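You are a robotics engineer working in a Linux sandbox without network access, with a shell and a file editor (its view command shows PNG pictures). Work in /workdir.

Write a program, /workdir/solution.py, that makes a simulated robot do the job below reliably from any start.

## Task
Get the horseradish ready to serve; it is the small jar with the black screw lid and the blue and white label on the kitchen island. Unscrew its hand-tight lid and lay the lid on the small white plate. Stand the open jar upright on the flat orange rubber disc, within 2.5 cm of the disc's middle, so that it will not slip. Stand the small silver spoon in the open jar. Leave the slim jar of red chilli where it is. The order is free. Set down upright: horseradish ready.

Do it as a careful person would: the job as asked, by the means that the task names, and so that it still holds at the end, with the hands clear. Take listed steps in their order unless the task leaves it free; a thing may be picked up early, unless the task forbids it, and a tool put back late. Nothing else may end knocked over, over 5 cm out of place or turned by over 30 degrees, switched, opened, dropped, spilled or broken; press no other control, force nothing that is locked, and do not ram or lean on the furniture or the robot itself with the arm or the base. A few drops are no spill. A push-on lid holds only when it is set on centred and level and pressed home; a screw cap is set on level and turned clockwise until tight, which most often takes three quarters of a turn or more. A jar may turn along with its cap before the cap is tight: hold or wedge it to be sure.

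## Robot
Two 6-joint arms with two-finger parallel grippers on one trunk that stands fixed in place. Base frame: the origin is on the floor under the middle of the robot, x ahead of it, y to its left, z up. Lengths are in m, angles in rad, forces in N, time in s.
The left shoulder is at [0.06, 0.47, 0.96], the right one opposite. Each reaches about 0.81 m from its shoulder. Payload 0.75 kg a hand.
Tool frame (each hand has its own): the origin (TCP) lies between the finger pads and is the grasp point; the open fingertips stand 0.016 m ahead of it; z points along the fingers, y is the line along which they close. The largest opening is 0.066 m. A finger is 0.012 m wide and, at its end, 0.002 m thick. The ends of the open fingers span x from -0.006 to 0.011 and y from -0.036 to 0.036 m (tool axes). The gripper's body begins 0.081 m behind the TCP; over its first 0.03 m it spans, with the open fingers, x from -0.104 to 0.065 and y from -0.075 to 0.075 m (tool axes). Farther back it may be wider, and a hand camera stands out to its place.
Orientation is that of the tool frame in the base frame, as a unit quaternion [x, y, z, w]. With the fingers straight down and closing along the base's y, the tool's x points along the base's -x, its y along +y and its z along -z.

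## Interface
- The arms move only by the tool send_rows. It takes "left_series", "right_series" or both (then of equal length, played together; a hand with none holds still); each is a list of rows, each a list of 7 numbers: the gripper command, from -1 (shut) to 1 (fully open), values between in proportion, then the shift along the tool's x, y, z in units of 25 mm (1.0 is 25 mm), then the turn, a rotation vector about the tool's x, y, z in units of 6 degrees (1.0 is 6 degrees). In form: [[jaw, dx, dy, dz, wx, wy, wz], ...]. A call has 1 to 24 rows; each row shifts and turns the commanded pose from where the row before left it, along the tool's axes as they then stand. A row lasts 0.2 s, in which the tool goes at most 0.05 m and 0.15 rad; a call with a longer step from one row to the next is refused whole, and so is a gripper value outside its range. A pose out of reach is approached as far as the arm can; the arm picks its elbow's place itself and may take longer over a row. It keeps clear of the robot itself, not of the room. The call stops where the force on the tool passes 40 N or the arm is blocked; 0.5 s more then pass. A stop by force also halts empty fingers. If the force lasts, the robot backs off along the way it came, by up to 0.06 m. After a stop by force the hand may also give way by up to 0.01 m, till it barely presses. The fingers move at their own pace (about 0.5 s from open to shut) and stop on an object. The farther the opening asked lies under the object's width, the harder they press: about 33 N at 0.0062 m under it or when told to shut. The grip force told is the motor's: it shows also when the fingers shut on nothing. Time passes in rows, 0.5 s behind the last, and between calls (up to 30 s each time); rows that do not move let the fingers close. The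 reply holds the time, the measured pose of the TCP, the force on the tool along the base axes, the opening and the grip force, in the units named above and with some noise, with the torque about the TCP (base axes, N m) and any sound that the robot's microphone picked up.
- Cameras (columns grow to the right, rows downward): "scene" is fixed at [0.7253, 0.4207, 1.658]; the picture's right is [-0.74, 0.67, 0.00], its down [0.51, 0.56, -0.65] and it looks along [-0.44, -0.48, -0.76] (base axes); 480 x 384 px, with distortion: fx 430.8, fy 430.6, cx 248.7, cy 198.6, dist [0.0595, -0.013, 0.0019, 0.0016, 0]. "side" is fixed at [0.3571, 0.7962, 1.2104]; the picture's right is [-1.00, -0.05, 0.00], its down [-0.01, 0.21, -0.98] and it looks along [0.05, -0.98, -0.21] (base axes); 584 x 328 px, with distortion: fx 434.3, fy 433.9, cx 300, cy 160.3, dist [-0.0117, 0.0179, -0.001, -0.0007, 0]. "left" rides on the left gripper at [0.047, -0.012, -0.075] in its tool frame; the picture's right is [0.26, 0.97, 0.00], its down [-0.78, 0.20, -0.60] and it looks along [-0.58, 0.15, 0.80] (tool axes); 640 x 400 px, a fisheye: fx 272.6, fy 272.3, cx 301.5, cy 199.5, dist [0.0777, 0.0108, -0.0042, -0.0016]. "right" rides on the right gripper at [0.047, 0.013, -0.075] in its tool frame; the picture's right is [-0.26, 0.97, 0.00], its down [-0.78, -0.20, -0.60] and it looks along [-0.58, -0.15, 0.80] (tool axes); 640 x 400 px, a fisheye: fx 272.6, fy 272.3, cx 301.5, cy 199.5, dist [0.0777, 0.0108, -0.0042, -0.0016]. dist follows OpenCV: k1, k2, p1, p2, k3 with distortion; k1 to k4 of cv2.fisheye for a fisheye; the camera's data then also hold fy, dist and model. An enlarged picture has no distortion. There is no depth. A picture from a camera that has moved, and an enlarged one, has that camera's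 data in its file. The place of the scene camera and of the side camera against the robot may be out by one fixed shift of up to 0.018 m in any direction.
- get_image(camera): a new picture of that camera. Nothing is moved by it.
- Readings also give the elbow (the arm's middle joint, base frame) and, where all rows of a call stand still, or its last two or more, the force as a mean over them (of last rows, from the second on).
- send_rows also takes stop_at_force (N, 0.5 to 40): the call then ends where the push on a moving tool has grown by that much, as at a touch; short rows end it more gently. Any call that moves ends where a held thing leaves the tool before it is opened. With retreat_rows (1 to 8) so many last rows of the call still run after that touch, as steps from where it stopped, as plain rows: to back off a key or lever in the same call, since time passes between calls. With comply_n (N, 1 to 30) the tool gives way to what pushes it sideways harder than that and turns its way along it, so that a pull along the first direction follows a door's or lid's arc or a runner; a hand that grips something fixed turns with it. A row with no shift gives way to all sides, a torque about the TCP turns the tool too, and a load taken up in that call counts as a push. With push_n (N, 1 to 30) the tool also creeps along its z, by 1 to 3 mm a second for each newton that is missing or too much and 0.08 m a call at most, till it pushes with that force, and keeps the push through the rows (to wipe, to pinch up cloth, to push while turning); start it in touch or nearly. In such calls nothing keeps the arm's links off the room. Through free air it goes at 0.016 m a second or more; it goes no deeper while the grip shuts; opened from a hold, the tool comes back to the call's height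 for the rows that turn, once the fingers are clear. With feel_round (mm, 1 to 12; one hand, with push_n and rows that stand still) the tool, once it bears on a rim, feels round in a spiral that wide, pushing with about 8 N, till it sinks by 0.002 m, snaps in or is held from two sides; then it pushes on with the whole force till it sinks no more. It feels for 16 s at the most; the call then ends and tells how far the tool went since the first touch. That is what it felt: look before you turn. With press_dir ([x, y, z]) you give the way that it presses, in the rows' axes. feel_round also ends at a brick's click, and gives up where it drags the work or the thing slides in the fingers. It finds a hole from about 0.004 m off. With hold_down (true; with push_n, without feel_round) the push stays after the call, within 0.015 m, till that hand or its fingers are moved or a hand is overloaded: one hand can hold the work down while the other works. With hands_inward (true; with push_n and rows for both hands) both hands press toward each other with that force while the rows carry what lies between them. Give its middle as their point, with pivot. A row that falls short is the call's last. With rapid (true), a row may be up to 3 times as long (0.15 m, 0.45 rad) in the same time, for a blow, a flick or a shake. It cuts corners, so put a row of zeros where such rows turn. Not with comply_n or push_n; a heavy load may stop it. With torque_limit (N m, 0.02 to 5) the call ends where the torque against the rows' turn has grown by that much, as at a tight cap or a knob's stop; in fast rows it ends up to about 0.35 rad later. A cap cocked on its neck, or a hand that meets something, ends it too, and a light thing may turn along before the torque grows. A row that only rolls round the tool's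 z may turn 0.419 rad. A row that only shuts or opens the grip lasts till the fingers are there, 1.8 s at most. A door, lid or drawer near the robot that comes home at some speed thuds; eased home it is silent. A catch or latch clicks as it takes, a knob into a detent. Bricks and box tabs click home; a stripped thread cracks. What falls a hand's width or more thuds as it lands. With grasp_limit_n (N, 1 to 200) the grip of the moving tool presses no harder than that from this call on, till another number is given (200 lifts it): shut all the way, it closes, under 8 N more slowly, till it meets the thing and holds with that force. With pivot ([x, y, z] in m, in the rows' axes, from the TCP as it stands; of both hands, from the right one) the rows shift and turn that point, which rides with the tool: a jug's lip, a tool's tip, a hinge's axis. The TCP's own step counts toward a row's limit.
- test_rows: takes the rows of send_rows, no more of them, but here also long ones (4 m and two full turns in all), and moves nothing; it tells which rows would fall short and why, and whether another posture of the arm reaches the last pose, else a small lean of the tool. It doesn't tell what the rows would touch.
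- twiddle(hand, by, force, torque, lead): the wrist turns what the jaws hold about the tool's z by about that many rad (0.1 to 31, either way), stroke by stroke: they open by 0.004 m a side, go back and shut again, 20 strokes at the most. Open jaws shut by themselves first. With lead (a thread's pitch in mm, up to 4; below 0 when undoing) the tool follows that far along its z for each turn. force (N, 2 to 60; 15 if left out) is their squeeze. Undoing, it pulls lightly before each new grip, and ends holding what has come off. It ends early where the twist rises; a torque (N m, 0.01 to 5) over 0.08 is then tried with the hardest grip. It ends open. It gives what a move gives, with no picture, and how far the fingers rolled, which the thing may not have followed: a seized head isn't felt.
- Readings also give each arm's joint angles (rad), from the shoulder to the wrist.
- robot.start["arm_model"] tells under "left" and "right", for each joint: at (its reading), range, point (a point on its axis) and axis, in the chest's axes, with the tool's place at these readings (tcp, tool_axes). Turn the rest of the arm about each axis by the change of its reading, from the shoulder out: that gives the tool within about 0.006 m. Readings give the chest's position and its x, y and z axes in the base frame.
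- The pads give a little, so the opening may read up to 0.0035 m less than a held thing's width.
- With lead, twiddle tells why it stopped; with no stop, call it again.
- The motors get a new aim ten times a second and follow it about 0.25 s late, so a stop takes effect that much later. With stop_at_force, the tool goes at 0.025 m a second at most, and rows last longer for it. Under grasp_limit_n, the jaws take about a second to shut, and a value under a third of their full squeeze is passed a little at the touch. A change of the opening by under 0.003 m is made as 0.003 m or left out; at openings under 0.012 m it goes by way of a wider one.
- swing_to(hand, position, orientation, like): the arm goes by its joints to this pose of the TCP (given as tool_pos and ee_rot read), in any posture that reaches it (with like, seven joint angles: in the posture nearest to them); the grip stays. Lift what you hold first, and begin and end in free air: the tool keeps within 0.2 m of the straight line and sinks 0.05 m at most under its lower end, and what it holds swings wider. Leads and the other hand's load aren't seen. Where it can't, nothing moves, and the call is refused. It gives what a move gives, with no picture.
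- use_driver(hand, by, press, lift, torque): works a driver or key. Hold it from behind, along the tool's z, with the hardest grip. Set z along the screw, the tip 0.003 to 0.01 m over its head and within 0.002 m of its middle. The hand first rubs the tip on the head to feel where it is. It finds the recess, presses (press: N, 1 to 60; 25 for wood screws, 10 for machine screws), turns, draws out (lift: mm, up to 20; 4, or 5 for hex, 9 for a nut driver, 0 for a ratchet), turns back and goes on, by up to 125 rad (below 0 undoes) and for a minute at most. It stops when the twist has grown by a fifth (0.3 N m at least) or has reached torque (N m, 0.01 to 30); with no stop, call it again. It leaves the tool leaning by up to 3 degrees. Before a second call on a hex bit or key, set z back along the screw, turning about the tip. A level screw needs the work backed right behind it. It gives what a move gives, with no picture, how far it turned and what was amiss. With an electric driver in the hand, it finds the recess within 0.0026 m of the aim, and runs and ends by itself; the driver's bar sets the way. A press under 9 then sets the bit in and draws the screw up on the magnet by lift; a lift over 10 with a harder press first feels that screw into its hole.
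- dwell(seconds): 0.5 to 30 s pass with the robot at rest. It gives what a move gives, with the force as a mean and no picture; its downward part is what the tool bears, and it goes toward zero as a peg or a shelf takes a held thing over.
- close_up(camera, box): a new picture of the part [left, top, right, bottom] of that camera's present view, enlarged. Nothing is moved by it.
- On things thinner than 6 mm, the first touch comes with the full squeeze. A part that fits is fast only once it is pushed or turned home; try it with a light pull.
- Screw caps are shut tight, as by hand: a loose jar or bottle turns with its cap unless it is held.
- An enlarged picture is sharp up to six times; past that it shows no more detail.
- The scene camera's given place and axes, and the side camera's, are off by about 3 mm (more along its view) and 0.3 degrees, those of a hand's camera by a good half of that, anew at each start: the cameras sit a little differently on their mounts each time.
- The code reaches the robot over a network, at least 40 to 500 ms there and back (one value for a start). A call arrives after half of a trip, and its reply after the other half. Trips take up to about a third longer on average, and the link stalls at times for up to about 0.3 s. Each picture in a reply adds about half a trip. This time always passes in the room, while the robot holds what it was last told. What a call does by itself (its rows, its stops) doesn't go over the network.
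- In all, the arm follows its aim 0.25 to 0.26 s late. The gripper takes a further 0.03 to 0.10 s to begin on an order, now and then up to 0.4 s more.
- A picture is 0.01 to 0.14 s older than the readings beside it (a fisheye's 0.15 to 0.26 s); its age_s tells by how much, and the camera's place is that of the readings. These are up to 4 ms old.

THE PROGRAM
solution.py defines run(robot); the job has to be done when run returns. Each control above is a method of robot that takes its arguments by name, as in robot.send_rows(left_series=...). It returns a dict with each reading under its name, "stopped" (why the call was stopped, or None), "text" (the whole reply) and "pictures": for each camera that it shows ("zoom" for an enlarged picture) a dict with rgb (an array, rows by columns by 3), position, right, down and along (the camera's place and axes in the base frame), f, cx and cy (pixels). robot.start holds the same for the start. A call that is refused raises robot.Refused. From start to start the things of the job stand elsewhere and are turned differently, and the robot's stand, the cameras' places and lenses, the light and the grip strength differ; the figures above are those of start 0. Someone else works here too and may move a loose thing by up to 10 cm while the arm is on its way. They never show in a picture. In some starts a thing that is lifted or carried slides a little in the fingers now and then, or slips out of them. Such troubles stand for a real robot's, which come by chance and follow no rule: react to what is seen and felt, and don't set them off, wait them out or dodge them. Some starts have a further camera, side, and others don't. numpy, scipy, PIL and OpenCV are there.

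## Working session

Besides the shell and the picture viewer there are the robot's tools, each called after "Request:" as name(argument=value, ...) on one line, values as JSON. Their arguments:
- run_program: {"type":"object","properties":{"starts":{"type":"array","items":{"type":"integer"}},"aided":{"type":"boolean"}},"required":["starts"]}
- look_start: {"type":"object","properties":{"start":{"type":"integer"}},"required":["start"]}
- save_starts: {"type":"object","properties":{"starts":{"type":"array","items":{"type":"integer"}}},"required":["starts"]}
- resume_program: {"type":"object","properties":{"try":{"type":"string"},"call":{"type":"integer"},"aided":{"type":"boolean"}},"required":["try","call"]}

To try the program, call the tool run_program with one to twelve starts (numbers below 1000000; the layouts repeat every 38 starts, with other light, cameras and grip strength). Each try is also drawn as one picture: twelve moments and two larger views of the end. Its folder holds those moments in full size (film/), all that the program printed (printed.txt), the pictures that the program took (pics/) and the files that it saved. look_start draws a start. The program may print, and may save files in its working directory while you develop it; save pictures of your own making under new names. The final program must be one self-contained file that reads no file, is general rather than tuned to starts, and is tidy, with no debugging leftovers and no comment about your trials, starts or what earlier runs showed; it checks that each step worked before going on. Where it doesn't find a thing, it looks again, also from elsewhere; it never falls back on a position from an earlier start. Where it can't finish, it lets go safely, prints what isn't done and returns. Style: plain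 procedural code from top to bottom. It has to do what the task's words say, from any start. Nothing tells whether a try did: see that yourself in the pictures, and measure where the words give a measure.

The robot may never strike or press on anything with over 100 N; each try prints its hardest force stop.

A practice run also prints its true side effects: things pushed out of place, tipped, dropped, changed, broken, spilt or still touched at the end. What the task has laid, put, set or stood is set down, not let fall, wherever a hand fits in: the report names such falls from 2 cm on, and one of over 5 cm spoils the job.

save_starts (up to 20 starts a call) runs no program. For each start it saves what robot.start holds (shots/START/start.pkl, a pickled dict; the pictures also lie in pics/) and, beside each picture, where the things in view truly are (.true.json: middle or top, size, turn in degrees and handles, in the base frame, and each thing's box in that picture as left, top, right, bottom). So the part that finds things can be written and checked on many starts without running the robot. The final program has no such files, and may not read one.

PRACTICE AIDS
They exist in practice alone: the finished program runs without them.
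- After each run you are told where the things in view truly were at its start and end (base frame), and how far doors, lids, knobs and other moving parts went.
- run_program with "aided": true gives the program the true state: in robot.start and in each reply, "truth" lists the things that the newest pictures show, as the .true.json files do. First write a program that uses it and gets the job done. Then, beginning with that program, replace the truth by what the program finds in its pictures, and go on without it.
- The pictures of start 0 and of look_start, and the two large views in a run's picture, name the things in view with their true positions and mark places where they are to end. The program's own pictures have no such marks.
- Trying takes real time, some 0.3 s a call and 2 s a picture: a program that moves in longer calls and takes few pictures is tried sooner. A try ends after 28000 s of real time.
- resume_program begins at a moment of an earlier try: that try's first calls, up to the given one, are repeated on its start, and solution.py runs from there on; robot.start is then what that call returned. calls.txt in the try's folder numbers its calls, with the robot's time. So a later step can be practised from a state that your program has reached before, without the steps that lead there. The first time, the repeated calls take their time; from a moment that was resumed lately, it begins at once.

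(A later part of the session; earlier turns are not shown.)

```bash
cd /workdir; cat dev/build.sh; wc -l src/*; cat src/a_head.py src/d_motion.py
```

```text
#!/bin/bash
# usage: build.sh [final|quiet|inject] [run folder, call number of a step to resume at]
cd /workdir
cat src/*.py > dev/clean.py
if [ "$1" = final ]; then cp dev/clean.py solution.py
else { sed -f dev/patch.sed dev/clean.py; echo; [ "$1" = inject ] && echo "INJECT = True" || echo "INJECT = False"
if [ -n "$2" ]; then python3 -c "
import pickle,zlib,base64
e=[e for e in pickle.load(open('runs/$2/log.pkl','rb')) if 'step' in e and e['call']==$3][0]
print('RESUME = (%r, %d)'%(base64.b64encode(zlib.compress(pickle.dumps(e['s']))).decode(),$3))"; else echo "RESUME = None"; fi
cat dev/hook.py; } > solution.py; fi
python3 -m py_compile solution.py && rm -rf __pycache__
  137 src/a_head.py
  278 src/b_vision.py
  202 src/c_filter.py
  181 src/d_motion.py
  532 src/e_task.py
 1330 total
"""Get the horseradish ready: lid on the plate, open jar on the disc, spoon in the jar.

The left hand holds the jar from the side while the right hand unscrews the lid and
lays it on the plate. The hand that reaches best then stands the jar on the disc, and one
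hand stands the spoon in it while the other watches. A survey after each step tells what
is still to do.

Things are found by fitting their outlines to the pictures. One filter keeps the poses
of the things together with the error of each hand's readings, so that every picture
also tells where the hand truly is. Poses are 4 x 4 matrices; lengths are in m.
"""
import cv2
import numpy as np
from scipy.ndimage import gaussian_filter1d, map_coordinates
from scipy.spatial.transform import Rotation

DEG = np.pi / 180
UP = np.array([0.0, 0.0, 1.0])
HANDS = ("left", "right")
GOAL = {"lid": "plate", "jar": "disc", "spoon": "jar"}
TABLE = 0.9                                  # height of the worktop
WORK_AREA = ((0.35, 0.88), (-0.58, 0.58))    # x and y range in which things are sought
FULL_OPENING = 0.066
SURE, LIKELY = 0.66, 0.48                    # share of an outline that has to lie on edges
# The openings that tell that a hand has the thing between its fingers.
GRIP_WIDTH = {"jar": (0.052, 0.063), "lid": (0.045, 0.054), "spoon": (0.003, 0.016)}
# Poses of the left hand to look from, as x, y, z, heading and pitch (degrees); the right's are mirrored.
VIEWPOINTS = ((0.40, 0.23, 1.12, -50, 62), (0.36, 0.30, 1.16, -5, 75), (0.44, 0.15, 1.11, -10, 60),
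              (0.36, 0.12, 1.14, -70, 75))
# Places from which one hand watches the other bring the spoon: the angle between their headings,
# the distance from the jar and the pitch.
WATCH_POINTS = ((130, 0.15, 55), (55, 0.19, 45), (145, 0.19, 45), (120, 0.19, 45), (65, 0.17, 50), (50, 0.23, 38),
                (130, 0.23, 38))

# Round things as rings of (radius, height over the thing's foot).
LID = ((0.0255, 0.0), (0.0249, 0.010), (0.0246, 0.012), (0.0226, 0.013))
LID_SEAT = 0.076
JAR_BODY = ((0.0270, 0.0005), (0.0295, 0.003), (0.030, 0.006), (0.030, 0.057))
JAR_MOUTH = ((0.0225, 0.085),)
BLUE_BAND = (0.0075, 0.0275)
DISC = ((0.046, 0.0), (0.046, 0.003))
PLATE = ((0.095, 0.0215),)
TOP = {"plate": 0.005, "disc": 0.003}        # height at which these bear a thing
CHILLI = ((0.0215, 0.001), (0.0235, 0.005), (0.0235, 0.052), (0.0205, 0.084))
# Half of the spoon's outline as (along, across, height), the bowl toward +x.
SPOON = [(0.0455 + 0.022 * np.cos(a), 0.014 * np.sin(a), 0.0055) for a in np.linspace(0, 2.92, 14)]
SPOON += [(-0.042, 0.0048, 0.003), (-0.0625, 0.0058, 0.003), (-0.0675, 0.0035, 0.003)]
# How things stand out in a plan view: the cue, the blob's radius and height, the blur of its edge,
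# the cue's least value inside it and its full contrast to the surroundings.
BLOBS = {"plate": ("white", 0.095, 0.021, 0.014, 1.0, 0.5), "disc": ("orange", 0.046, 0.003, 0.012, 0.8, 0.5),
         "lid": ("dark", 0.025, 0.007, 0.011, -1.6, 0.6), "jar": ("dark", 0.025, LID_SEAT + 0.007, 0.011, -1.6, 0.6),
         "open jar": ("silver", 0.036, 0.035, 0.02, 0.2, 0.7), "spoon": ("silver", 0.0, 0.004, 0.0, 0.3, 0.4),
         "chilli": ("orange", 0.028, 0.025, 0.018, 0.9, 0.6)}
# Two convex pieces that cover a fully open finger (mm, tool axes).
FINGER = (((-5, 32, 16), (10, 32, 16), (10, 37, 16), (19, 35, -20), (19, 56, -20), (-30, 37, -40), (-30, 61, -40)),
          ((19, 36, -20), (19, 58, -20), (29, 37, -33), (29, 62, -33), (26, 38, -60), (26, 62, -60),
           (-30, 37, -40), (-30, 61, -40), (-22, 38, -78), (20, 62, -78), (20, 38, -78)))
# Points on the rest of the gripper, with its camera mounts and wrist (mm, tool axes, one side).
GRIPPER = ((29, 38, -35), (29, 61, -35), (-29, 61, -42), (21, 75, -80), (-21, 75, -80), (21, 75, -104), (21, 40, -80),
           (57, 25, -77), (66, 25, -88), (66, 0, -88), (-60, 23, -90), (-102, 23, -99), (-102, 0, -99),
           (-113, 23, -123), (34, 28, -150), (-34, 28, -150), (34, 28, -200), (-34, 28, -200))
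FINGERTIPS = ((-4, 36, 14), (8, 36, 14), (2, 0, 14), (16, 46, -10))

# Radius and height of the space that each thing takes up.
BULK = {"plate": (0.095, 0.022), "disc": (0.046, 0.003), "jar": (0.030, 0.089), "lid": (0.026, 0.013),
        "spoon": (0.068, 0.006), "chilli": (0.024, 0.085)}
# What the filter estimates: the errors of each tool's pose and joint readings, of the scene camera's
# place and of the outline being fitted, and the poses of the things. Each takes six numbers.
BODIES = HANDS + ("left joints", "right joints", "scene", "outline") + tuple(BULK)
SLOT = {name: slice(6 * i, 6 * i + 6) for i, name in enumerate(BODIES)}


# ---------------------------------------------------------------- geometry

def turn(vector):
    return Rotation.from_rotvec(vector).as_matrix()


def turn_between(a, b):
    """The rotation vector, in the base axes, that takes pose a's axes to pose b's."""
    return Rotation.from_matrix(b[:3, :3] @ a[:3, :3].T).as_rotvec()


def difference(a, b):
    """The shift and the turn that take pose a to pose b."""
    return np.r_[b[:3, 3] - a[:3, 3], turn_between(a, b)]


def frame(position, axes=np.eye(3)):
    pose = np.eye(4)
    pose[:3, :3], pose[:3, 3] = axes, position
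    return pose


def nudged(pose, change):
    """The pose shifted by change[:3] and turned about its own origin by change[3:]."""
    return frame(pose[:3, 3] + change[:3], turn(change[3:]) @ pose[:3, :3])


def shifted(pose, shift):
    return frame(pose[:3, 3] + shift, pose[:3, :3])


def placed(pose, points):
    return np.asarray(points) @ pose[:3, :3].T + pose[:3, 3]


def level(heading):
    return np.array([np.cos(heading), np.sin(heading), 0.0])


def heading_of(vector):
    return np.arctan2(vector[1], vector[0])


def pointing(heading, pitch, roll=0.0):
    """Tool axes with the fingers along a heading, pitched down, closing on a level line."""
    z = level(heading) * np.cos(pitch) - UP * np.sin(pitch)
    y = level(heading + np.pi / 2)
    return np.column_stack([np.cross(y, z), y, z]) @ turn(UP * roll)


def leaning(axis, towards=UP):
    """The least turn that takes a unit axis onto another."""
    normal = np.cross(axis, towards)
    return turn(normal / np.sinc(np.arccos(np.clip(axis @ towards, -0.999, 1)) / np.pi))


def both_sides(points):
    return np.vstack([points, np.array(points) * [1, -1, 1]]) / 1000


def ring(radius, height, count=120):
    angles = np.arange(count) * 2 * np.pi / count
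    return np.stack([radius * np.cos(angles), radius * np.sin(angles), np.full(count, height)], 1)


# ---------------------------------------------------------------- the arms

def arm_of(start, hand):
    """Link lengths and joint ranges from the robot's own model."""
    model = start["arm_model"][hand]
    shoulder, elbow, wrist = (np.array(model["point"][k]) for k in (1, 3, 5))
    upper, lower = np.linalg.norm(elbow - shoulder), np.linalg.norm(wrist - elbow)
    return {
        "side": 1 if hand == "left" else -1, "shoulder": shoulder + start["chest position"],
        "upper": upper, "lower": lower, "hand": np.linalg.norm(model["tcp"] - wrist),
        "crank": model["at"][3] - np.arccos((elbow - shoulder) @ (wrist - elbow) / (upper * lower)),
        "range": np.delete(model["range"], 2, 0),
        # How far a joint's aim must lead it against friction, going down and going up.
        "lead": np.array([[-1, 5], [-30, 8], [-10, 5], [-3, 3], [-6, 0], [-3, 3]]) / 1000,
    }


def leads(arm, pose):
    """The joints' leads at a pose: the farther out the hand is, the more the shoulder has to bear."""
    outreach = np.linalg.norm((placed(pose, -0.09 * UP) - arm["shoulder"])[:2]) - 0.48
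    return arm["lead"] - outreach * np.outer(np.arange(6) == 1, [0.115, 0.035])


def forward(arm, joints):
    heading, rise, bend = -arm["side"] * joints[0], np.pi / 2 - arm["crank"] - joints[1], joints[2] - arm["crank"]
    forearm = pointing(heading, bend - rise)
    axes = forearm @ Rotation.from_euler("ZYZ", joints[3:] * [-arm["side"], 1, -arm["side"]]).as_matrix()
    return frame(arm["shoulder"] + arm["upper"] * pointing(heading, -rise)[:, 2] + arm["lower"] * forearm[:, 2]
                 + arm["hand"] * axes[:, 2], axes)


def inverse(arm, pose, like=None):
    """Joint angles for a pose, nearest to given ones; an arm that falls short comes out straight."""
    wrist = pose[:3, 3] - arm["hand"] * pose[:3, 2] - arm["shoulder"]
    upper, lower = arm["upper"], arm["lower"]
    bend = np.arccos(np.clip((wrist @ wrist - upper ** 2 - lower ** 2) / (2 * upper * lower), -1, 1))
    rise = np.arctan2(wrist[2], np.hypot(*wrist[:2])) + np.arctan2(lower * np.sin(bend), upper + lower * np.cos(bend))
    rest = pointing(heading_of(wrist), bend - rise).T @ pose[:3, :3]
    angles = np.array([-arm["side"] * np.arctan2(rest[1, 2], rest[0, 2]), np.arccos(np.clip(rest[2, 2], -1, 1)),
                       -arm["side"] * np.arctan2(rest[2, 1], -rest[2, 0])])
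    if like is not None:
        options = [like[3:] + (option - like[3:] + np.pi) % (2 * np.pi) - np.pi
                   for option in (angles, angles * [1, -1, 1] + [np.pi, 0, np.pi])]
        angles = min(options, key=lambda option: np.abs(option - like[3:]).sum())
    return np.r_[-arm["side"] * heading_of(wrist), np.pi / 2 - arm["crank"] - rise, bend + arm["crank"], angles]


def room(arm, joints):
    """How far (rad) the joints are from their ends and from a stretched elbow."""
    bend = joints[2] - arm["crank"]
    return min((joints - arm["range"][:, 0]).min(), (arm["range"][:, 1] - joints).min(), 0.6 * (bend - 0.2))


def ease(s, hand, poses):
    """The least room that the joints have at any of these true poses, a straight wrist counting as none."""
    arm, unbiased = s["arm"][hand], np.linalg.inv(s["pose"][hand])
    postures = [inverse(arm, pose @ unbiased) for pose in poses]
    return min(min(room(arm, joints), joints[4] - 0.1) for joints in postures)


def send(s, hand, aims):
    """Play commanded poses as rows; tells whether they all ran."""
    poses = [s["aim"][hand]]
    for aim in aims:
        last, change = poses[-1], difference(poses[-1], aim)
        count = int(max(np.linalg.norm(change[:3]) / 0.045, np.linalg.norm(change[3:]) / 0.14)) + 1
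        poses += [nudged(last, change * k / count) for k in range(1, count + 1)]
    for first in range(0, len(poses) - 1, 24):
        batch = poses[first:first + 25]
        steps = [difference(a, b).reshape(2, 3) @ a[:3, :3] / [[0.025], [6 * DEG]] for a, b in zip(batch, batch[1:])]
        rows = [[s["jaw"][hand], *step.ravel().tolist()] for step in steps]
        note(s, s["robot"].send_rows(**{hand + "_series": rows}))
        s["aim"][hand] = batch[-1]
        if s["reply"]["stopped"] or "as far as the arm can" in s["reply"]["text"]:
            arm = s["arm"][hand]
            s["aim"][hand] = forward(arm, s["joints"][hand] + leads(arm, reading(s, hand)).mean(1))
            return False
    return True


def move(s, hand, *goals, step=0.015, touching=False):
    """Go straight through true poses; tells whether the move ran to its end.

    Each joint's aim leads it by its friction and ends midway between the two leads, so that
    the arm does not creep on. A move that touches nothing also learns these leads.
    """
    arm, joints = s["arm"][hand], true_joints(s, hand)
    pose = forward(arm, joints)
    origin, anchor, way, aims = joints, joints, np.full(6, -1), []
    for goal in goals:
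        goal = goal @ np.linalg.inv(s["pose"][hand])
        change = difference(pose, goal)
        count = int(max(np.linalg.norm(change[:3]) / step, np.linalg.norm(change[3:]) / (6 * step))) + 1
        for k in range(1, count + 1):
            waypoint = nudged(pose, change * k / count)
            ahead, both = inverse(arm, waypoint, joints), leads(arm, waypoint)
            moving = np.abs(ahead - anchor) > 0.0008
            way, anchor = np.where(moving, ahead > anchor, way), np.where(moving, ahead, anchor)
            lead = np.where(way < 0, both.mean(1), both[np.arange(6), way])
            if not aims:
                aims.append(joints + lead)
            aims.append(ahead + lead)
            joints = ahead
        pose = goal
    aims += [aims[-1], aims[-1], joints + both.mean(1)]
    floor = arm["range"][:, 0] + [0, 0, arm["crank"] + 0.05, 0, 0, 0] + 0.01
    aims = np.clip(np.array(aims) - s["pose"][hand + " joints"], floor, arm["range"][:, 1] - 0.01)
    if not send(s, hand, [forward(arm, aim) for aim in aims]):
        return False
    if not touching and room(arm, joints) > 0.05:
        short = np.clip(joints - true_joints(s, hand), -0.012, 0.012) * (way >= 0)
        far = np.abs(joints - origin)[:, None] > 0.1
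        arm["lead"] += short[:, None] * np.where(way[:, None] == [0, 1], 0.7, 0.4 * far)
    return True


def near(s, hand, pose, shift, degrees):
    """Whether a hand is at a true pose, within so much along and about each axis."""
    return (np.abs(difference(where(s, hand), pose)) < loosely(shift, degrees)).all()


def settle(s, hand, goal, within=0.001, step=0.015):
    """Move to a true pose in free air and correct what friction leaves; tells whether the hand got there."""
    for attempt in range(6):
        now = where(s, hand)
        if np.linalg.norm(turn_between(now, goal)) < 0.8 * DEG:
            if np.linalg.norm(now[:3, 3] - goal[:3, 3]) < within:
                break
            if attempt:
                goal = frame(goal[:3, 3], now[:3, :3])
        if not move(s, hand, goal, step=step):
            return False
    return near(s, hand, goal, within + 0.004, 4)


def load_points(s, hand):
    """Points on what a hand carries, in its own frame."""
    points = [np.zeros((0, 3))]
    for name, (radius, _) in BULK.items():
        if s["holder"].get(name) == hand:
            own = np.linspace([-radius, 0, 0], [radius, 0, 0], 7) if name == "spoon" else ring(radius, 0, 12)
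            points.append(placed(s["pose"][name], own))
    return np.vstack(points)


def height_over(s, hand, points, margin, *ignored):
    """How high the lowest of some points is over the table and the things that come within margin sideways."""
    heights = points[:, 2] - TABLE
    for name, (radius, height) in BULK.items():
        if known(s, name) and carrier(s, name) != hand and name not in ignored:
            offsets = points - spot(s, name)
            over = np.hypot(offsets[:, 0], offsets[:, 1]) < radius + margin
            heights = np.where(over, np.minimum(heights, offsets[:, 2] - height), heights)
    return heights.min()


def merit(s, hand, poses, *touched):
    """How well a hand can take up these poses: 1 with ease, below 0 not at all."""
    points = np.vstack([placed(pose, both_sides(GRIPPER)) for pose in poses])
    return min(ease(s, hand, poses) / 0.25, (height_over(s, hand, points, 0.012, *touched) - 0.002) / 0.008, 1.0)


def travel(s, hand, goal, margin=0.035, step=0.03):
    """Go by the joints to a true pose, keeping the gripper and its load a margin over all else on the way."""
    arm, bias = s["arm"][hand], s["pose"][hand]
    first, last = true_joints(s, hand), inverse(arm, goal @ np.linalg.inv(bias))
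    stride = max(np.abs(last - first).max() / 6, np.linalg.norm(goal[:3, 3] - spot(s, hand)))
    poses = [forward(arm, joints) @ bias for joints in np.linspace(first, last, int(stride / (0.7 * step)) + 2)]
    points = np.vstack([both_sides(GRIPPER), both_sides(FINGERTIPS), load_points(s, hand)])
    rises = np.array([margin - height_over(s, hand, placed(pose, points), margin + 0.01) for pose in poses])
    places = np.array([pose[:2, 3] for pose in poses])
    rises = (rises - np.linalg.norm(places - places[:, None], axis=2)).max(1).clip(0)
    return move(s, hand, *[shifted(pose, UP * rise) for pose, rise in zip(poses, rises)], goal, step=step)


def set_jaws(s, hand, width):
    s["jaw"][hand] = float(np.clip(2 * width / FULL_OPENING - 1, -1, 1))
    send(s, hand, [s["aim"][hand]])
    return opening(s, hand)
```

```bash
cd /workdir; cat src/e_task.py
```

```text
# ---------------------------------------------------------------- finding things

def viewpoint(s, hand, index):
    x, y, z, heading, pitch = VIEWPOINTS[index]
    side = s["arm"][hand]["side"]
    return frame([x, side * y, z], pointing(side * heading * DEG, pitch * DEG))


def other(hand):
    return HANDS[hand == "left"]


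def park(s, hand, index=0):
    if not near(s, hand, viewpoint(s, hand, index), 0.03, 10):
        travel(s, hand, viewpoint(s, hand, index))


def find(s, hand, name):
    """Look for a thing from one viewpoint after another: first near where it was, then everywhere."""
    for _ in range(1 + known(s, name)):
        for index in range(len(VIEWPOINTS)):
            for eye in (hand, other(hand)):
                park(s, eye, index)
                if name in look(s, eye, name):
                    return
        if name in look(s, "scene", name):
            return
        if known(s, name):
            forget(s, name)


def survey(s):
    """Move the hands out of the way and see where everything is."""
    shown = set()
    for camera, names in (("scene", ("plate", "disc", "spoon", "jar")), ("right", ("plate", "jar", "chilli")),
                          ("left", ("disc", "spoon", "chilli"))):
        if camera in HANDS:
            park(s, camera)
        shown |= look(s, camera, *[name for name in names if not known(s, name)])
    for hand, name in (("right", "jar"), ("right", "plate"), ("left", "disc"), ("right", "lid"), ("left", "spoon")):
        if name not in shown and not (name == "lid" and capped(s)):
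            find(s, hand, name)
    for hand in HANDS:
        park(s, hand)


def stays(s, name, camera):
    """Whether a camera shows a thing near where it was thought to be."""
    expected = spot(s, name)
    return name in look(s, camera, name) and np.linalg.norm(spot(s, name) - expected) < 0.02


def close_in(s, hand, name, grasp, offsets):
    """Near a thing in stages, looking at each; grasp gives the hand's pose for the thing's. False if it has gone."""
    travel(s, hand, shifted(grasp(where(s, name)), offsets[0]))
    for offset in offsets[1:]:
        if not stays(s, name, hand):
            return False
        if not settle(s, hand, shifted(grasp(where(s, name)), offset), 0.001 + 0.05 * np.linalg.norm(offset)):
            return False
    return True


# ---------------------------------------------------------------- holding things

def holds(s, hand, name):
    low, high = GRIP_WIDTH[name]
    return low < opening(s, hand) < high


def shut_on(s, hand, name):
    set_jaws(s, hand, 0)
    if holds(s, hand, name):
        take(s, hand, name)
        s["taken at"][hand] = where(s, hand)
    return holds(s, hand, name)


def still_holds(s, hand, name):
    """Whether a carried thing is still in the hand; a look tells how far it has slid there."""
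    if holds(s, hand, name):
        doubt(s, name, [0.003, 0.0005, 0.003, 0.5 * DEG, 4 * DEG, 0.5 * DEG])
        look(s, hand)
        return True
    if name == "jar":
        leave(s, name, TABLE)
        doubt(s, name, resting(name, 0.015))
    else:
        forget(s, name)
    set_jaws(s, hand, FULL_OPENING)
    back_off(s, hand)
    return False


def upright_at(grip, axes, foot, heading):
    """The hand's pose, along a heading and with axes near the given ones, that has its load upright on foot."""
    axes = leaning(axes @ grip[:3, 2]) @ axes
    axes = turn(UP * (heading + np.pi / 2 - heading_of(axes[:, 1]))) @ axes
    return frame(foot - axes @ grip[:3, 3], axes)


def plan_set_down(s, hand, pose, grip, support, swing=90):
    """The merit and the pose of the best way for a hand, now at a pose, to stand what it grips on a support."""
    now = heading_of(pose[:3, 1]) - np.pi / 2
    middle, load = spot(s, support) + UP * TOP[support], "jar" if support == "disc" else "lid"
    options = []
    for heading in now + np.arange(-swing, swing + 1, 5) * DEG:
        for short in (0.0, 0.006, 0.012):
            goal = upright_at(grip, pose[:3, :3], middle - short * level(heading), heading)
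            # A long roll of the forearm on the way would tilt the load.
            roll = abs(inverse(s["arm"][hand], goal)[3] - inverse(s["arm"][hand], pose)[3])
            worth = min(merit(s, hand, [goal, backed_off(goal)], support, load), 2.2 - roll)
            options.append((worth - 0.05 * abs(heading - now) - 40 * short, worth, goal))
    return max(options, key=lambda option: option[0])[1:]


def press_down(s, hand, pushes=3):
    """Lower a hand till it lags behind its aim, as it does once it or its load stands; tells whether it did."""
    for _ in range(pushes):
        goal = shifted(where(s, hand), -UP * 0.012)
        if not move(s, hand, goal, step=0.004, touching=True) or spot(s, hand)[2] - goal[2, 3] > 0.005:
            return True
    return False


def set_down(s, hand, name, support, rise):
    """Carry a round thing to a rise over a support, make sure of both, and stand it on the support's middle."""
    for _ in range(5):
        worth, goal = plan_set_down(s, hand, where(s, hand), s["pose"][name], support)
        if worth < 0:
            return
        expected = spot(s, support)
        ran = travel(s, hand, shifted(goal, UP * rise), margin=0.012, step=0.015)
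        if not still_holds(s, hand, name) or (name == "jar" and not ran):
            return
        any(support in look(s, camera, support) for camera in ("right", "scene", "left"))
        if np.linalg.norm(spot(s, support) - expected) < 0.01 and near(s, hand, shifted(goal, UP * rise), 0.02, 10):
            _, goal = plan_set_down(s, hand, where(s, hand), s["pose"][name], support, swing=0)
            if settle(s, hand, shifted(goal, UP * 0.006), 0.002):
                break
    if press_down(s, hand) and (holds(s, hand, name) or still_holds(s, hand, name)):
        let_go(s, hand, name, spot(s, support)[2] + TOP[support])
        back_off(s, hand)
        look(s, hand)


def let_go(s, hand, name, floor):
    move(s, hand, where(s, hand), touching=True)
    set_jaws(s, hand, GRIP_WIDTH[name][1] + 0.008)
    leave(s, name, floor)


def backed_off(pose):
    return shifted(pose, UP * 0.02 - 0.07 * pose[:3, 2])


def back_off(s, hand):
    """Draw the open fingers back along themselves and a little up."""
    pose = where(s, hand)
    for _ in range(3):
        if move(s, hand, shifted(pose, -0.03 * pose[:3, 2]), backed_off(pose)):
            break
    set_jaws(s, hand, FULL_OPENING)


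def free_hands(s):
    """Put down whatever is still held: the spoon where it lay, a round thing where it is."""
    for name in GRIP_WIDTH:
        hand = s["holder"].get(name)
        if hand in HANDS:
            if name == "spoon":
                travel(s, hand, shifted(s["taken at"][hand], UP * 0.025), margin=0.02, step=0.02)
            press_down(s, hand, 20)
            let_go(s, hand, name, TABLE)
            back_off(s, hand)


def pinch(s, hand, name, grasp):
    """Pick a flat thing off what it lies on, with the fingertips down on that; False if it was missed."""
    behind = -grasp(where(s, name))[:3, 2] * [1, 1, 0]
    if close_in(s, hand, name, grasp, [UP * 0.075 + 0.08 * behind, UP * 0.025, UP * 0.005]):
        set_jaws(s, hand, GRIP_WIDTH[name][1] + 0.014)
        press_down(s, hand)
        move(s, hand, shifted(where(s, hand), -UP * 0.002), touching=True)
        look(s, hand)
        if shut_on(s, hand, name):
            move(s, hand, shifted(where(s, hand), UP * 0.02), step=0.008)
            return still_holds(s, hand, name)
        set_jaws(s, hand, GRIP_WIDTH[name][1] + 0.014)
    back_off(s, hand)
    return False


# ---------------------------------------------------------------- the jar and its lid

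def jar_grasp(jar, heading, pitch=29 * DEG, height=0.031):
    return frame(jar[:3, 3] + UP * height, pointing(heading, pitch))


def lid_grasp(lid, heading, pitch):
    axes = pointing(heading, pitch)
    return frame(lid[:3, 3], leaning(UP, lid[:3, 2])) @ frame(UP * 0.0075 - 0.009 * axes[:, 2], axes)


def jar_approach(heading):
    return [UP * up - back * level(heading) for back, up in ((0.10, 0.055), (0.052, 0.012), (0, 0))]


def jar_merit(s, hand, grasp, heading):
    riders = [name for name, holder in s["holder"].items() if holder == "jar"]
    return merit(s, hand, [shifted(grasp, offset) for offset in jar_approach(heading)], "jar", *riders)


def grip_jar(s, hand, heading, *style):
    """Shut a hand on the standing jar from the side; False if the jar was not where expected."""
    arrived = close_in(s, hand, "jar", lambda jar: jar_grasp(jar, heading, *style), jar_approach(heading))
    if arrived and shut_on(s, hand, "jar"):
        return True
    set_jaws(s, hand, FULL_OPENING)
    back_off(s, hand)
    return False


def plan_unscrewing(s):
    """The merit of the best way to open the jar, the left hand's heading, and the right hand's stroke and pitch."""
    foot, options = spot(s, "jar"), []
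    lids = [frame(foot + UP * (LID_SEAT + rise)) for rise in (0, 0.025)]
    for heading in np.arange(-135, -40, 5) * DEG:
        steady = jar_merit(s, "left", jar_grasp(frame(foot), heading), heading)
        for first, last, pitch in ((-30, 30, 65), (-36, 20, 65), (-32, 24, 57), (-36, 10, 57), (-36, 6, 50)):
            stroke = heading + np.pi + np.array([first, last]) * DEG
            poses = [lid_grasp(lid, end, pitch * DEG) for end in stroke for lid in lids]
            worth = min(steady, ease(s, "right", poses) / 0.25)
            cost = 0.008 * (95 - last - pitch) + 0.1 * abs(heading + np.pi / 2)
            options.append((worth - cost, worth, heading, stroke, pitch * DEG))
    return max(options, key=lambda option: option[0])[1:]


def lid_comes_off(s):
    """Pull lightly on the gripped lid while the left hand keeps the jar down."""
    start = where(s, "right")
    gap = start[2, 3] - spot(s, "left")[2]
    for needed in (0.005, 0.014):
        move(s, "right", shifted(where(s, "right"), UP * 0.012), step=0.006, touching=True)
        if spot(s, "right")[2] - spot(s, "left")[2] - gap < needed:
            move(s, "right", start, step=0.006, touching=True)
            return False
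    return True


def reseat_jar(s, heading):
    """Let the jar stand by itself and take a fresh grip on it."""
    let_go(s, "left", "jar", TABLE)
    if "jar" in look(s, "left"):
        settle(s, "left", jar_grasp(where(s, "jar"), heading))
    if not shut_on(s, "left", "jar"):
        set_jaws(s, "left", FULL_OPENING)
        back_off(s, "left")
        return False
    press_down(s, "left")
    look(s, "left")
    return True


def stroke_arc(s, span):
    """Poses that turn the gripped lid by span about its axis, or as far as is easy for the arm; and that angle."""
    lid = where(s, "lid")
    grip = np.linalg.inv(lid) @ where(s, "right")
    arc = [lid @ frame(np.zeros(3), turn(UP * angle)) @ grip for angle in np.linspace(0, span, 13)]
    while len(arc) > 7 and ease(s, "right", arc[-1:]) < 0.15:
        arc.pop()
    return arc, span * (len(arc) - 1) / 12


def unscrew(s, heading, stroke, pitch):
    """Turn the lid of the held jar stroke by stroke; tells whether it has come off in the right hand.

    After three quarters of a turn the strokes are short, and each ends with a light pull.
    """
    settle(s, "right", shifted(lid_grasp(where(s, "lid"), stroke[0], pitch), UP * 0.022), 0.002)
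    turned = 0.0
    for _ in range(20):
        for _ in range(3):
            look(s, "right")
            goal = lid_grasp(where(s, "lid"), stroke[0], pitch)
            error = np.linalg.norm(goal[:3, 3] - spot(s, "right"))
            settle(s, "right", goal, 0.0015)
            if error < 0.008:
                break
        set_jaws(s, "right", 0)
        if holds(s, "right", "lid"):
            in_hand = np.linalg.inv(where(s, "right")) @ where(s, "lid")
            arc, angle = stroke_arc(s, np.clip(270 * DEG - turned, 30 * DEG, stroke[1] - stroke[0]))
            move(s, "right", *arc[1:], touching=True)
            turned += angle
            if turned > 280 * DEG and holds(s, "right", "lid") and lid_comes_off(s):
                assume(s, "lid", in_hand, loosely(0.002, 2), "right")
                return True
            set_jaws(s, "right", FULL_OPENING)
            move(s, "right", *arc[::-1], step=0.025)
        else:
            set_jaws(s, "right", FULL_OPENING)
        doubt(s, "jar", [0.002, 0.001, 0.003, DEG, 2.5 * DEG, DEG])
        doubt(s, "lid", [0.0002, 0.0002, 0.0007, 0.003, 0.003, 0])
        for hand in HANDS:
            doubt(s, hand, loosely(0.0007, 0.3))
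        look(s, "left")
        slid = difference(where(s, "left"), jar_grasp(where(s, "jar"), heading))
        if np.linalg.norm(slid[:2]) > 0.006 or where(s, "jar")[2, 2] < np.cos(4 * DEG):
            if not reseat_jar(s, heading):
                break
    back_off(s, "right")
    return False


def open_jar(s):
    """Hold the jar down with the left hand and take its lid off with the right; tells whether that worked."""
    worth, heading, stroke, pitch = plan_unscrewing(s)
    if worth < -0.1:
        return False
    travel(s, "right", shifted(lid_grasp(where(s, "lid"), stroke[0], pitch), UP * 0.055 - 0.04 * level(stroke[0])))
    if not stays(s, "jar", "right") or not grip_jar(s, "left", heading):
        return False
    press_down(s, "left")
    look(s, "left")
    return unscrew(s, heading, stroke, pitch) and still_holds(s, "right", "lid")


def pick_lid(s):
    """Pick up the loose lid with the hand that can best take it to the plate; gives that hand, or None."""
    def grasp(lid, heading):
        axes = pointing(heading, 75 * DEG)
        return frame(lid[:3, 3] - axes @ [0.005, 0, 0.014] + UP * 0.002, axes)

    options = []
    for hand in HANDS:
        for heading in np.arange(-120, 121, 15) * DEG:
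            pose = grasp(where(s, "lid"), heading)
            onward = plan_set_down(s, hand, pose, np.linalg.inv(pose) @ where(s, "lid"), "plate")[0]
            tips = height_over(s, hand, placed(pose, both_sides(FINGERTIPS)), 0.012, "lid")
            worth = min(merit(s, hand, [pose], "lid"), onward, 1 + tips / 0.02)
            options.append((worth - 0.1 * abs(heading + s["arm"][hand]["side"] * 50 * DEG), worth, hand, heading))
    _, worth, hand, heading = max(options)
    return hand if worth > -0.1 and pinch(s, hand, "lid", lambda lid: grasp(lid, heading)) else None


def lid_to_plate(s):
    hand = ("right" if open_jar(s) else None) if capped(s) else pick_lid(s)
    if hand:
        set_down(s, hand, "lid", "plate", 0.04)


def fetch_jar(s):
    """Grip the jar with the hand, and from the side, that can best stand it on the disc."""
    options = []
    for hand in HANDS:
        side = s["arm"][hand]["side"]
        for heading in side * np.arange(-120, 31, 15) * DEG:
            for pitch, height in ((29 * DEG, 0.031), (19 * DEG, 0.044)):
                pose = jar_grasp(where(s, "jar"), heading, pitch, height)
                worth = jar_merit(s, hand, pose, heading)
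                if worth > 0:
                    worth = min(worth, plan_set_down(s, hand, pose, np.linalg.inv(pose) @ where(s, "jar"), "disc")[0])
                cost = 0.1 * abs(heading + side * 60 * DEG) - 0.5 * pitch
                options.append((worth - cost, hand, heading, pitch, height))
    return grip_jar(s, *max(options)[1:])


def jar_to_disc(s):
    if carrier(s, "jar") or fetch_jar(s):
        hand = carrier(s, "jar")
        park(s, other(hand))
        look(s, other(hand), "disc")
        set_down(s, hand, "jar", "disc", 0.022)


# ---------------------------------------------------------------- the spoon

def spoon_grasp(spoon, pitch):
    """The fingertips on the table either side of the handle's end, leaning toward the bowl."""
    axes = pointing(heading_of(spoon[:3, 0]), pitch)
    return frame(placed(spoon, [-0.048, 0, 0]) - axes @ [0.005, 0, 0.014] + UP * 0.003 * np.cos(pitch), axes)


def spoon_in_jar_pose(s, grip, heading, lean, height):
    """The hand's pose that has the spoon lean along a heading, its tip at a height on the way into the jar."""
    axes = pointing(heading, np.pi / 2 - lean)
    spoon = frame(np.zeros(3), np.column_stack([axes[:, 2], -axes[:, 1], axes[:, 0]]))
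    tip = spot(s, "jar") + UP * height + level(heading) * 0.007 * max(0, 1 - height / 0.086)
    return shifted(spoon, tip - placed(spoon, SPOON[0])) @ np.linalg.inv(grip)


def plan_spoon_way(s, hand, grip):
    """The merit, heading and lean of the best way for a hand to put a spoon that is held so into the jar."""
    options = []
    for heading in np.arange(-110, 31, 5) * DEG:
        for lean in np.array([0, 5, 10, 15]) * DEG:
            way = s["arm"][hand]["side"] * heading
            poses = [spoon_in_jar_pose(s, grip, way, lean, height) for height in (0.006, 0.05, 0.1)]
            worth = merit(s, hand, poses, "jar")
            options.append((worth - 0.5 * lean - 0.05 * abs(heading + 60 * DEG), worth, way, lean))
    return max(options)[1:]


def plan_spoon_grasp(s):
    """The merit, hand and pitch of the best grasp on the spoon."""
    options = []
    for hand in HANDS:
        for pitch in np.arange(48, 77, 7) * DEG:
            grasp = spoon_grasp(where(s, "spoon"), pitch)
            onward = plan_spoon_way(s, hand, np.linalg.inv(grasp) @ where(s, "spoon"))[0]
            worth = min(merit(s, hand, [grasp, shifted(grasp, UP * 0.03)], "spoon"), onward)
            options.append((worth + 0.4 * pitch, worth, hand, pitch))
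    return max(options)[1:]


def watch_poses(s, eye, heading):
    """Poses, the easiest first, from which a hand sees the jar and a spoon that nears it along a heading."""
    poses = []
    for aside, distance, pitch in WATCH_POINTS:
        angle = heading - s["arm"][eye]["side"] * aside * DEG
        poses.append(frame(spot(s, "jar") + UP * 0.17 - distance * level(angle), pointing(angle, pitch * DEG)))
    poses.sort(key=lambda pose: -min(ease(s, eye, [pose]), 0.12))
    return [pose for pose in poses if ease(s, eye, [pose]) > 0] or poses


def spoon_and_jar_show(s, hand):
    """Look at the carried spoon and the jar, allowing for ever more slide; tells whether both were seen."""
    shown = set()
    for _ in range(3):
        if not still_holds(s, hand, "spoon"):
            return False
        shown |= look(s, other(hand), "jar") | look(s, "scene")
        if shown >= {"spoon", "jar"}:
            return True
        doubt(s, "spoon", [0.004, 0, 0.004, 0, 8 * DEG, 0])
    return False


def line_up_spoon(s, hand, attempt):
    """Bring the spoon's tip over the jar's mouth as the other hand watches; gives the way down, or None."""
    def pose_at(height):
        return spoon_in_jar_pose(s, s["pose"]["spoon"], heading, lean, height)

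    _, heading, lean = plan_spoon_way(s, hand, s["pose"]["spoon"])
    poses = watch_poses(s, other(hand), heading)
    travel(s, other(hand), poses[attempt % len(poses)])
    if not stays(s, "jar", other(hand)):
        return None
    expected = spot(s, "jar")
    travel(s, hand, shifted(pose_at(0.105), -0.04 * level(heading)), margin=0.025, step=0.02)
    for allowed in (0.0, 0.004, 0.004, 0.005, 0.007):
        if not spoon_and_jar_show(s, hand) or np.linalg.norm(spot(s, "jar") - expected) > 0.02:
            break
        if np.linalg.norm(pose_at(0.098)[:3, 3] - spot(s, hand)) < allowed:
            return [pose_at(height) for height in (0.092, 0.07, 0.05, 0.03, 0.005)]
        settle(s, hand, pose_at(0.098), 0.002)
    return None


def spoon_to_jar(s):
    """Pinch the end of the spoon's handle, line its tip up over the jar's mouth, and lower it to the bottom."""
    worth, hand, pitch = plan_spoon_grasp(s)
    if worth < -0.1 or not pinch(s, hand, "spoon", lambda spoon: spoon_grasp(spoon, pitch)):
        return
    for attempt in range(5):
        way_down = line_up_spoon(s, hand, attempt)
        if way_down:
            move(s, hand, *way_down, step=0.006, touching=True)
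            set_jaws(s, hand, 0.03)
            assume(s, "spoon", frame(UP * 0.13), loosely(0.001, 1), "jar")
            back_off(s, hand)
        if s["holder"].get("spoon") != hand:
            break


# ---------------------------------------------------------------- the job

def new_state(robot):
    s = {"robot": robot, "pose": {}, "holder": {}, "taken at": {}, "cov": np.eye(6 * len(BODIES)) * 1e-6,
         "jaw": {hand: 1.0 for hand in HANDS}, "arm": {hand: arm_of(robot.start, hand) for hand in HANDS}}
    note(s, robot.start)
    s["aim"], s["posture"] = {hand: reading(s, hand) for hand in HANDS}, s["joints"]
    for hand in HANDS:
        assume(s, hand, np.eye(4), loosely(0.003, 0.4))
        assume(s, hand + " joints", np.zeros(6), np.array([2, 2, 2, 4, 3, 4]) * DEG)
        # The joints' errors turn the tool far more than they shift it.
        slope = slope_of(s, lambda poses: where(s, hand, poses))[:3]
        s["cov"] = np.linalg.inv(np.linalg.inv(s["cov"]) + slope.T @ slope / 0.007 ** 2)
    assume(s, "scene", np.eye(4), loosely(0.008, 0.3))
    assume(s, "outline", np.eye(4), loosely(0.0006, 0.4))
    assume(s, "lid", frame(UP * LID_SEAT), loosely(0.0003, 0.2), "jar")
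    return s


def in_place(s, name):
    """Whether the lid, the jar or the spoon is where it is to end."""
    support = GOAL[name]
    if not (known(s, name) and known(s, support)) or carrier(s, name):
        return False
    if name == "spoon":
        return s["holder"][name] == support
    apart = np.linalg.norm((spot(s, name) - spot(s, support))[:2])
    return apart < 0.02 if name == "jar" else apart < 0.06 and not capped(s)


def can_start(s, name):
    return known(s, name) and known(s, GOAL[name]) and (name == "lid" or not capped(s))


def run(robot):
    s = new_state(robot)
    steps = {"lid": lid_to_plate, "jar": jar_to_disc, "spoon": spoon_to_jar}
    tries = dict.fromkeys(steps, 0)
    try:
        while True:
            survey(s)
            waiting = [name for name in steps if can_start(s, name) and not in_place(s, name) and tries[name] < 5]
            if not waiting:
                break
            tries[waiting[0]] += 1
            steps[waiting[0]](s)
            if carrier(s, "jar") and waiting[0] == "lid" and in_place(s, "lid") and can_start(s, "jar"):
                if plan_set_down(s, "left", where(s, "left"), s["pose"]["jar"], "disc")[0] > 0.8:
                    jar_to_disc(s)
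            free_hands(s)
    except (robot.Refused, np.linalg.LinAlgError) as trouble:
        print("Cannot go on:", trouble)
        free_hands(s)
    for name in steps:
        if not in_place(s, name):
            print(f"Not done: the {name} is not {'in' if name == 'spoon' else 'on'} the {GOAL[name]}.")
```

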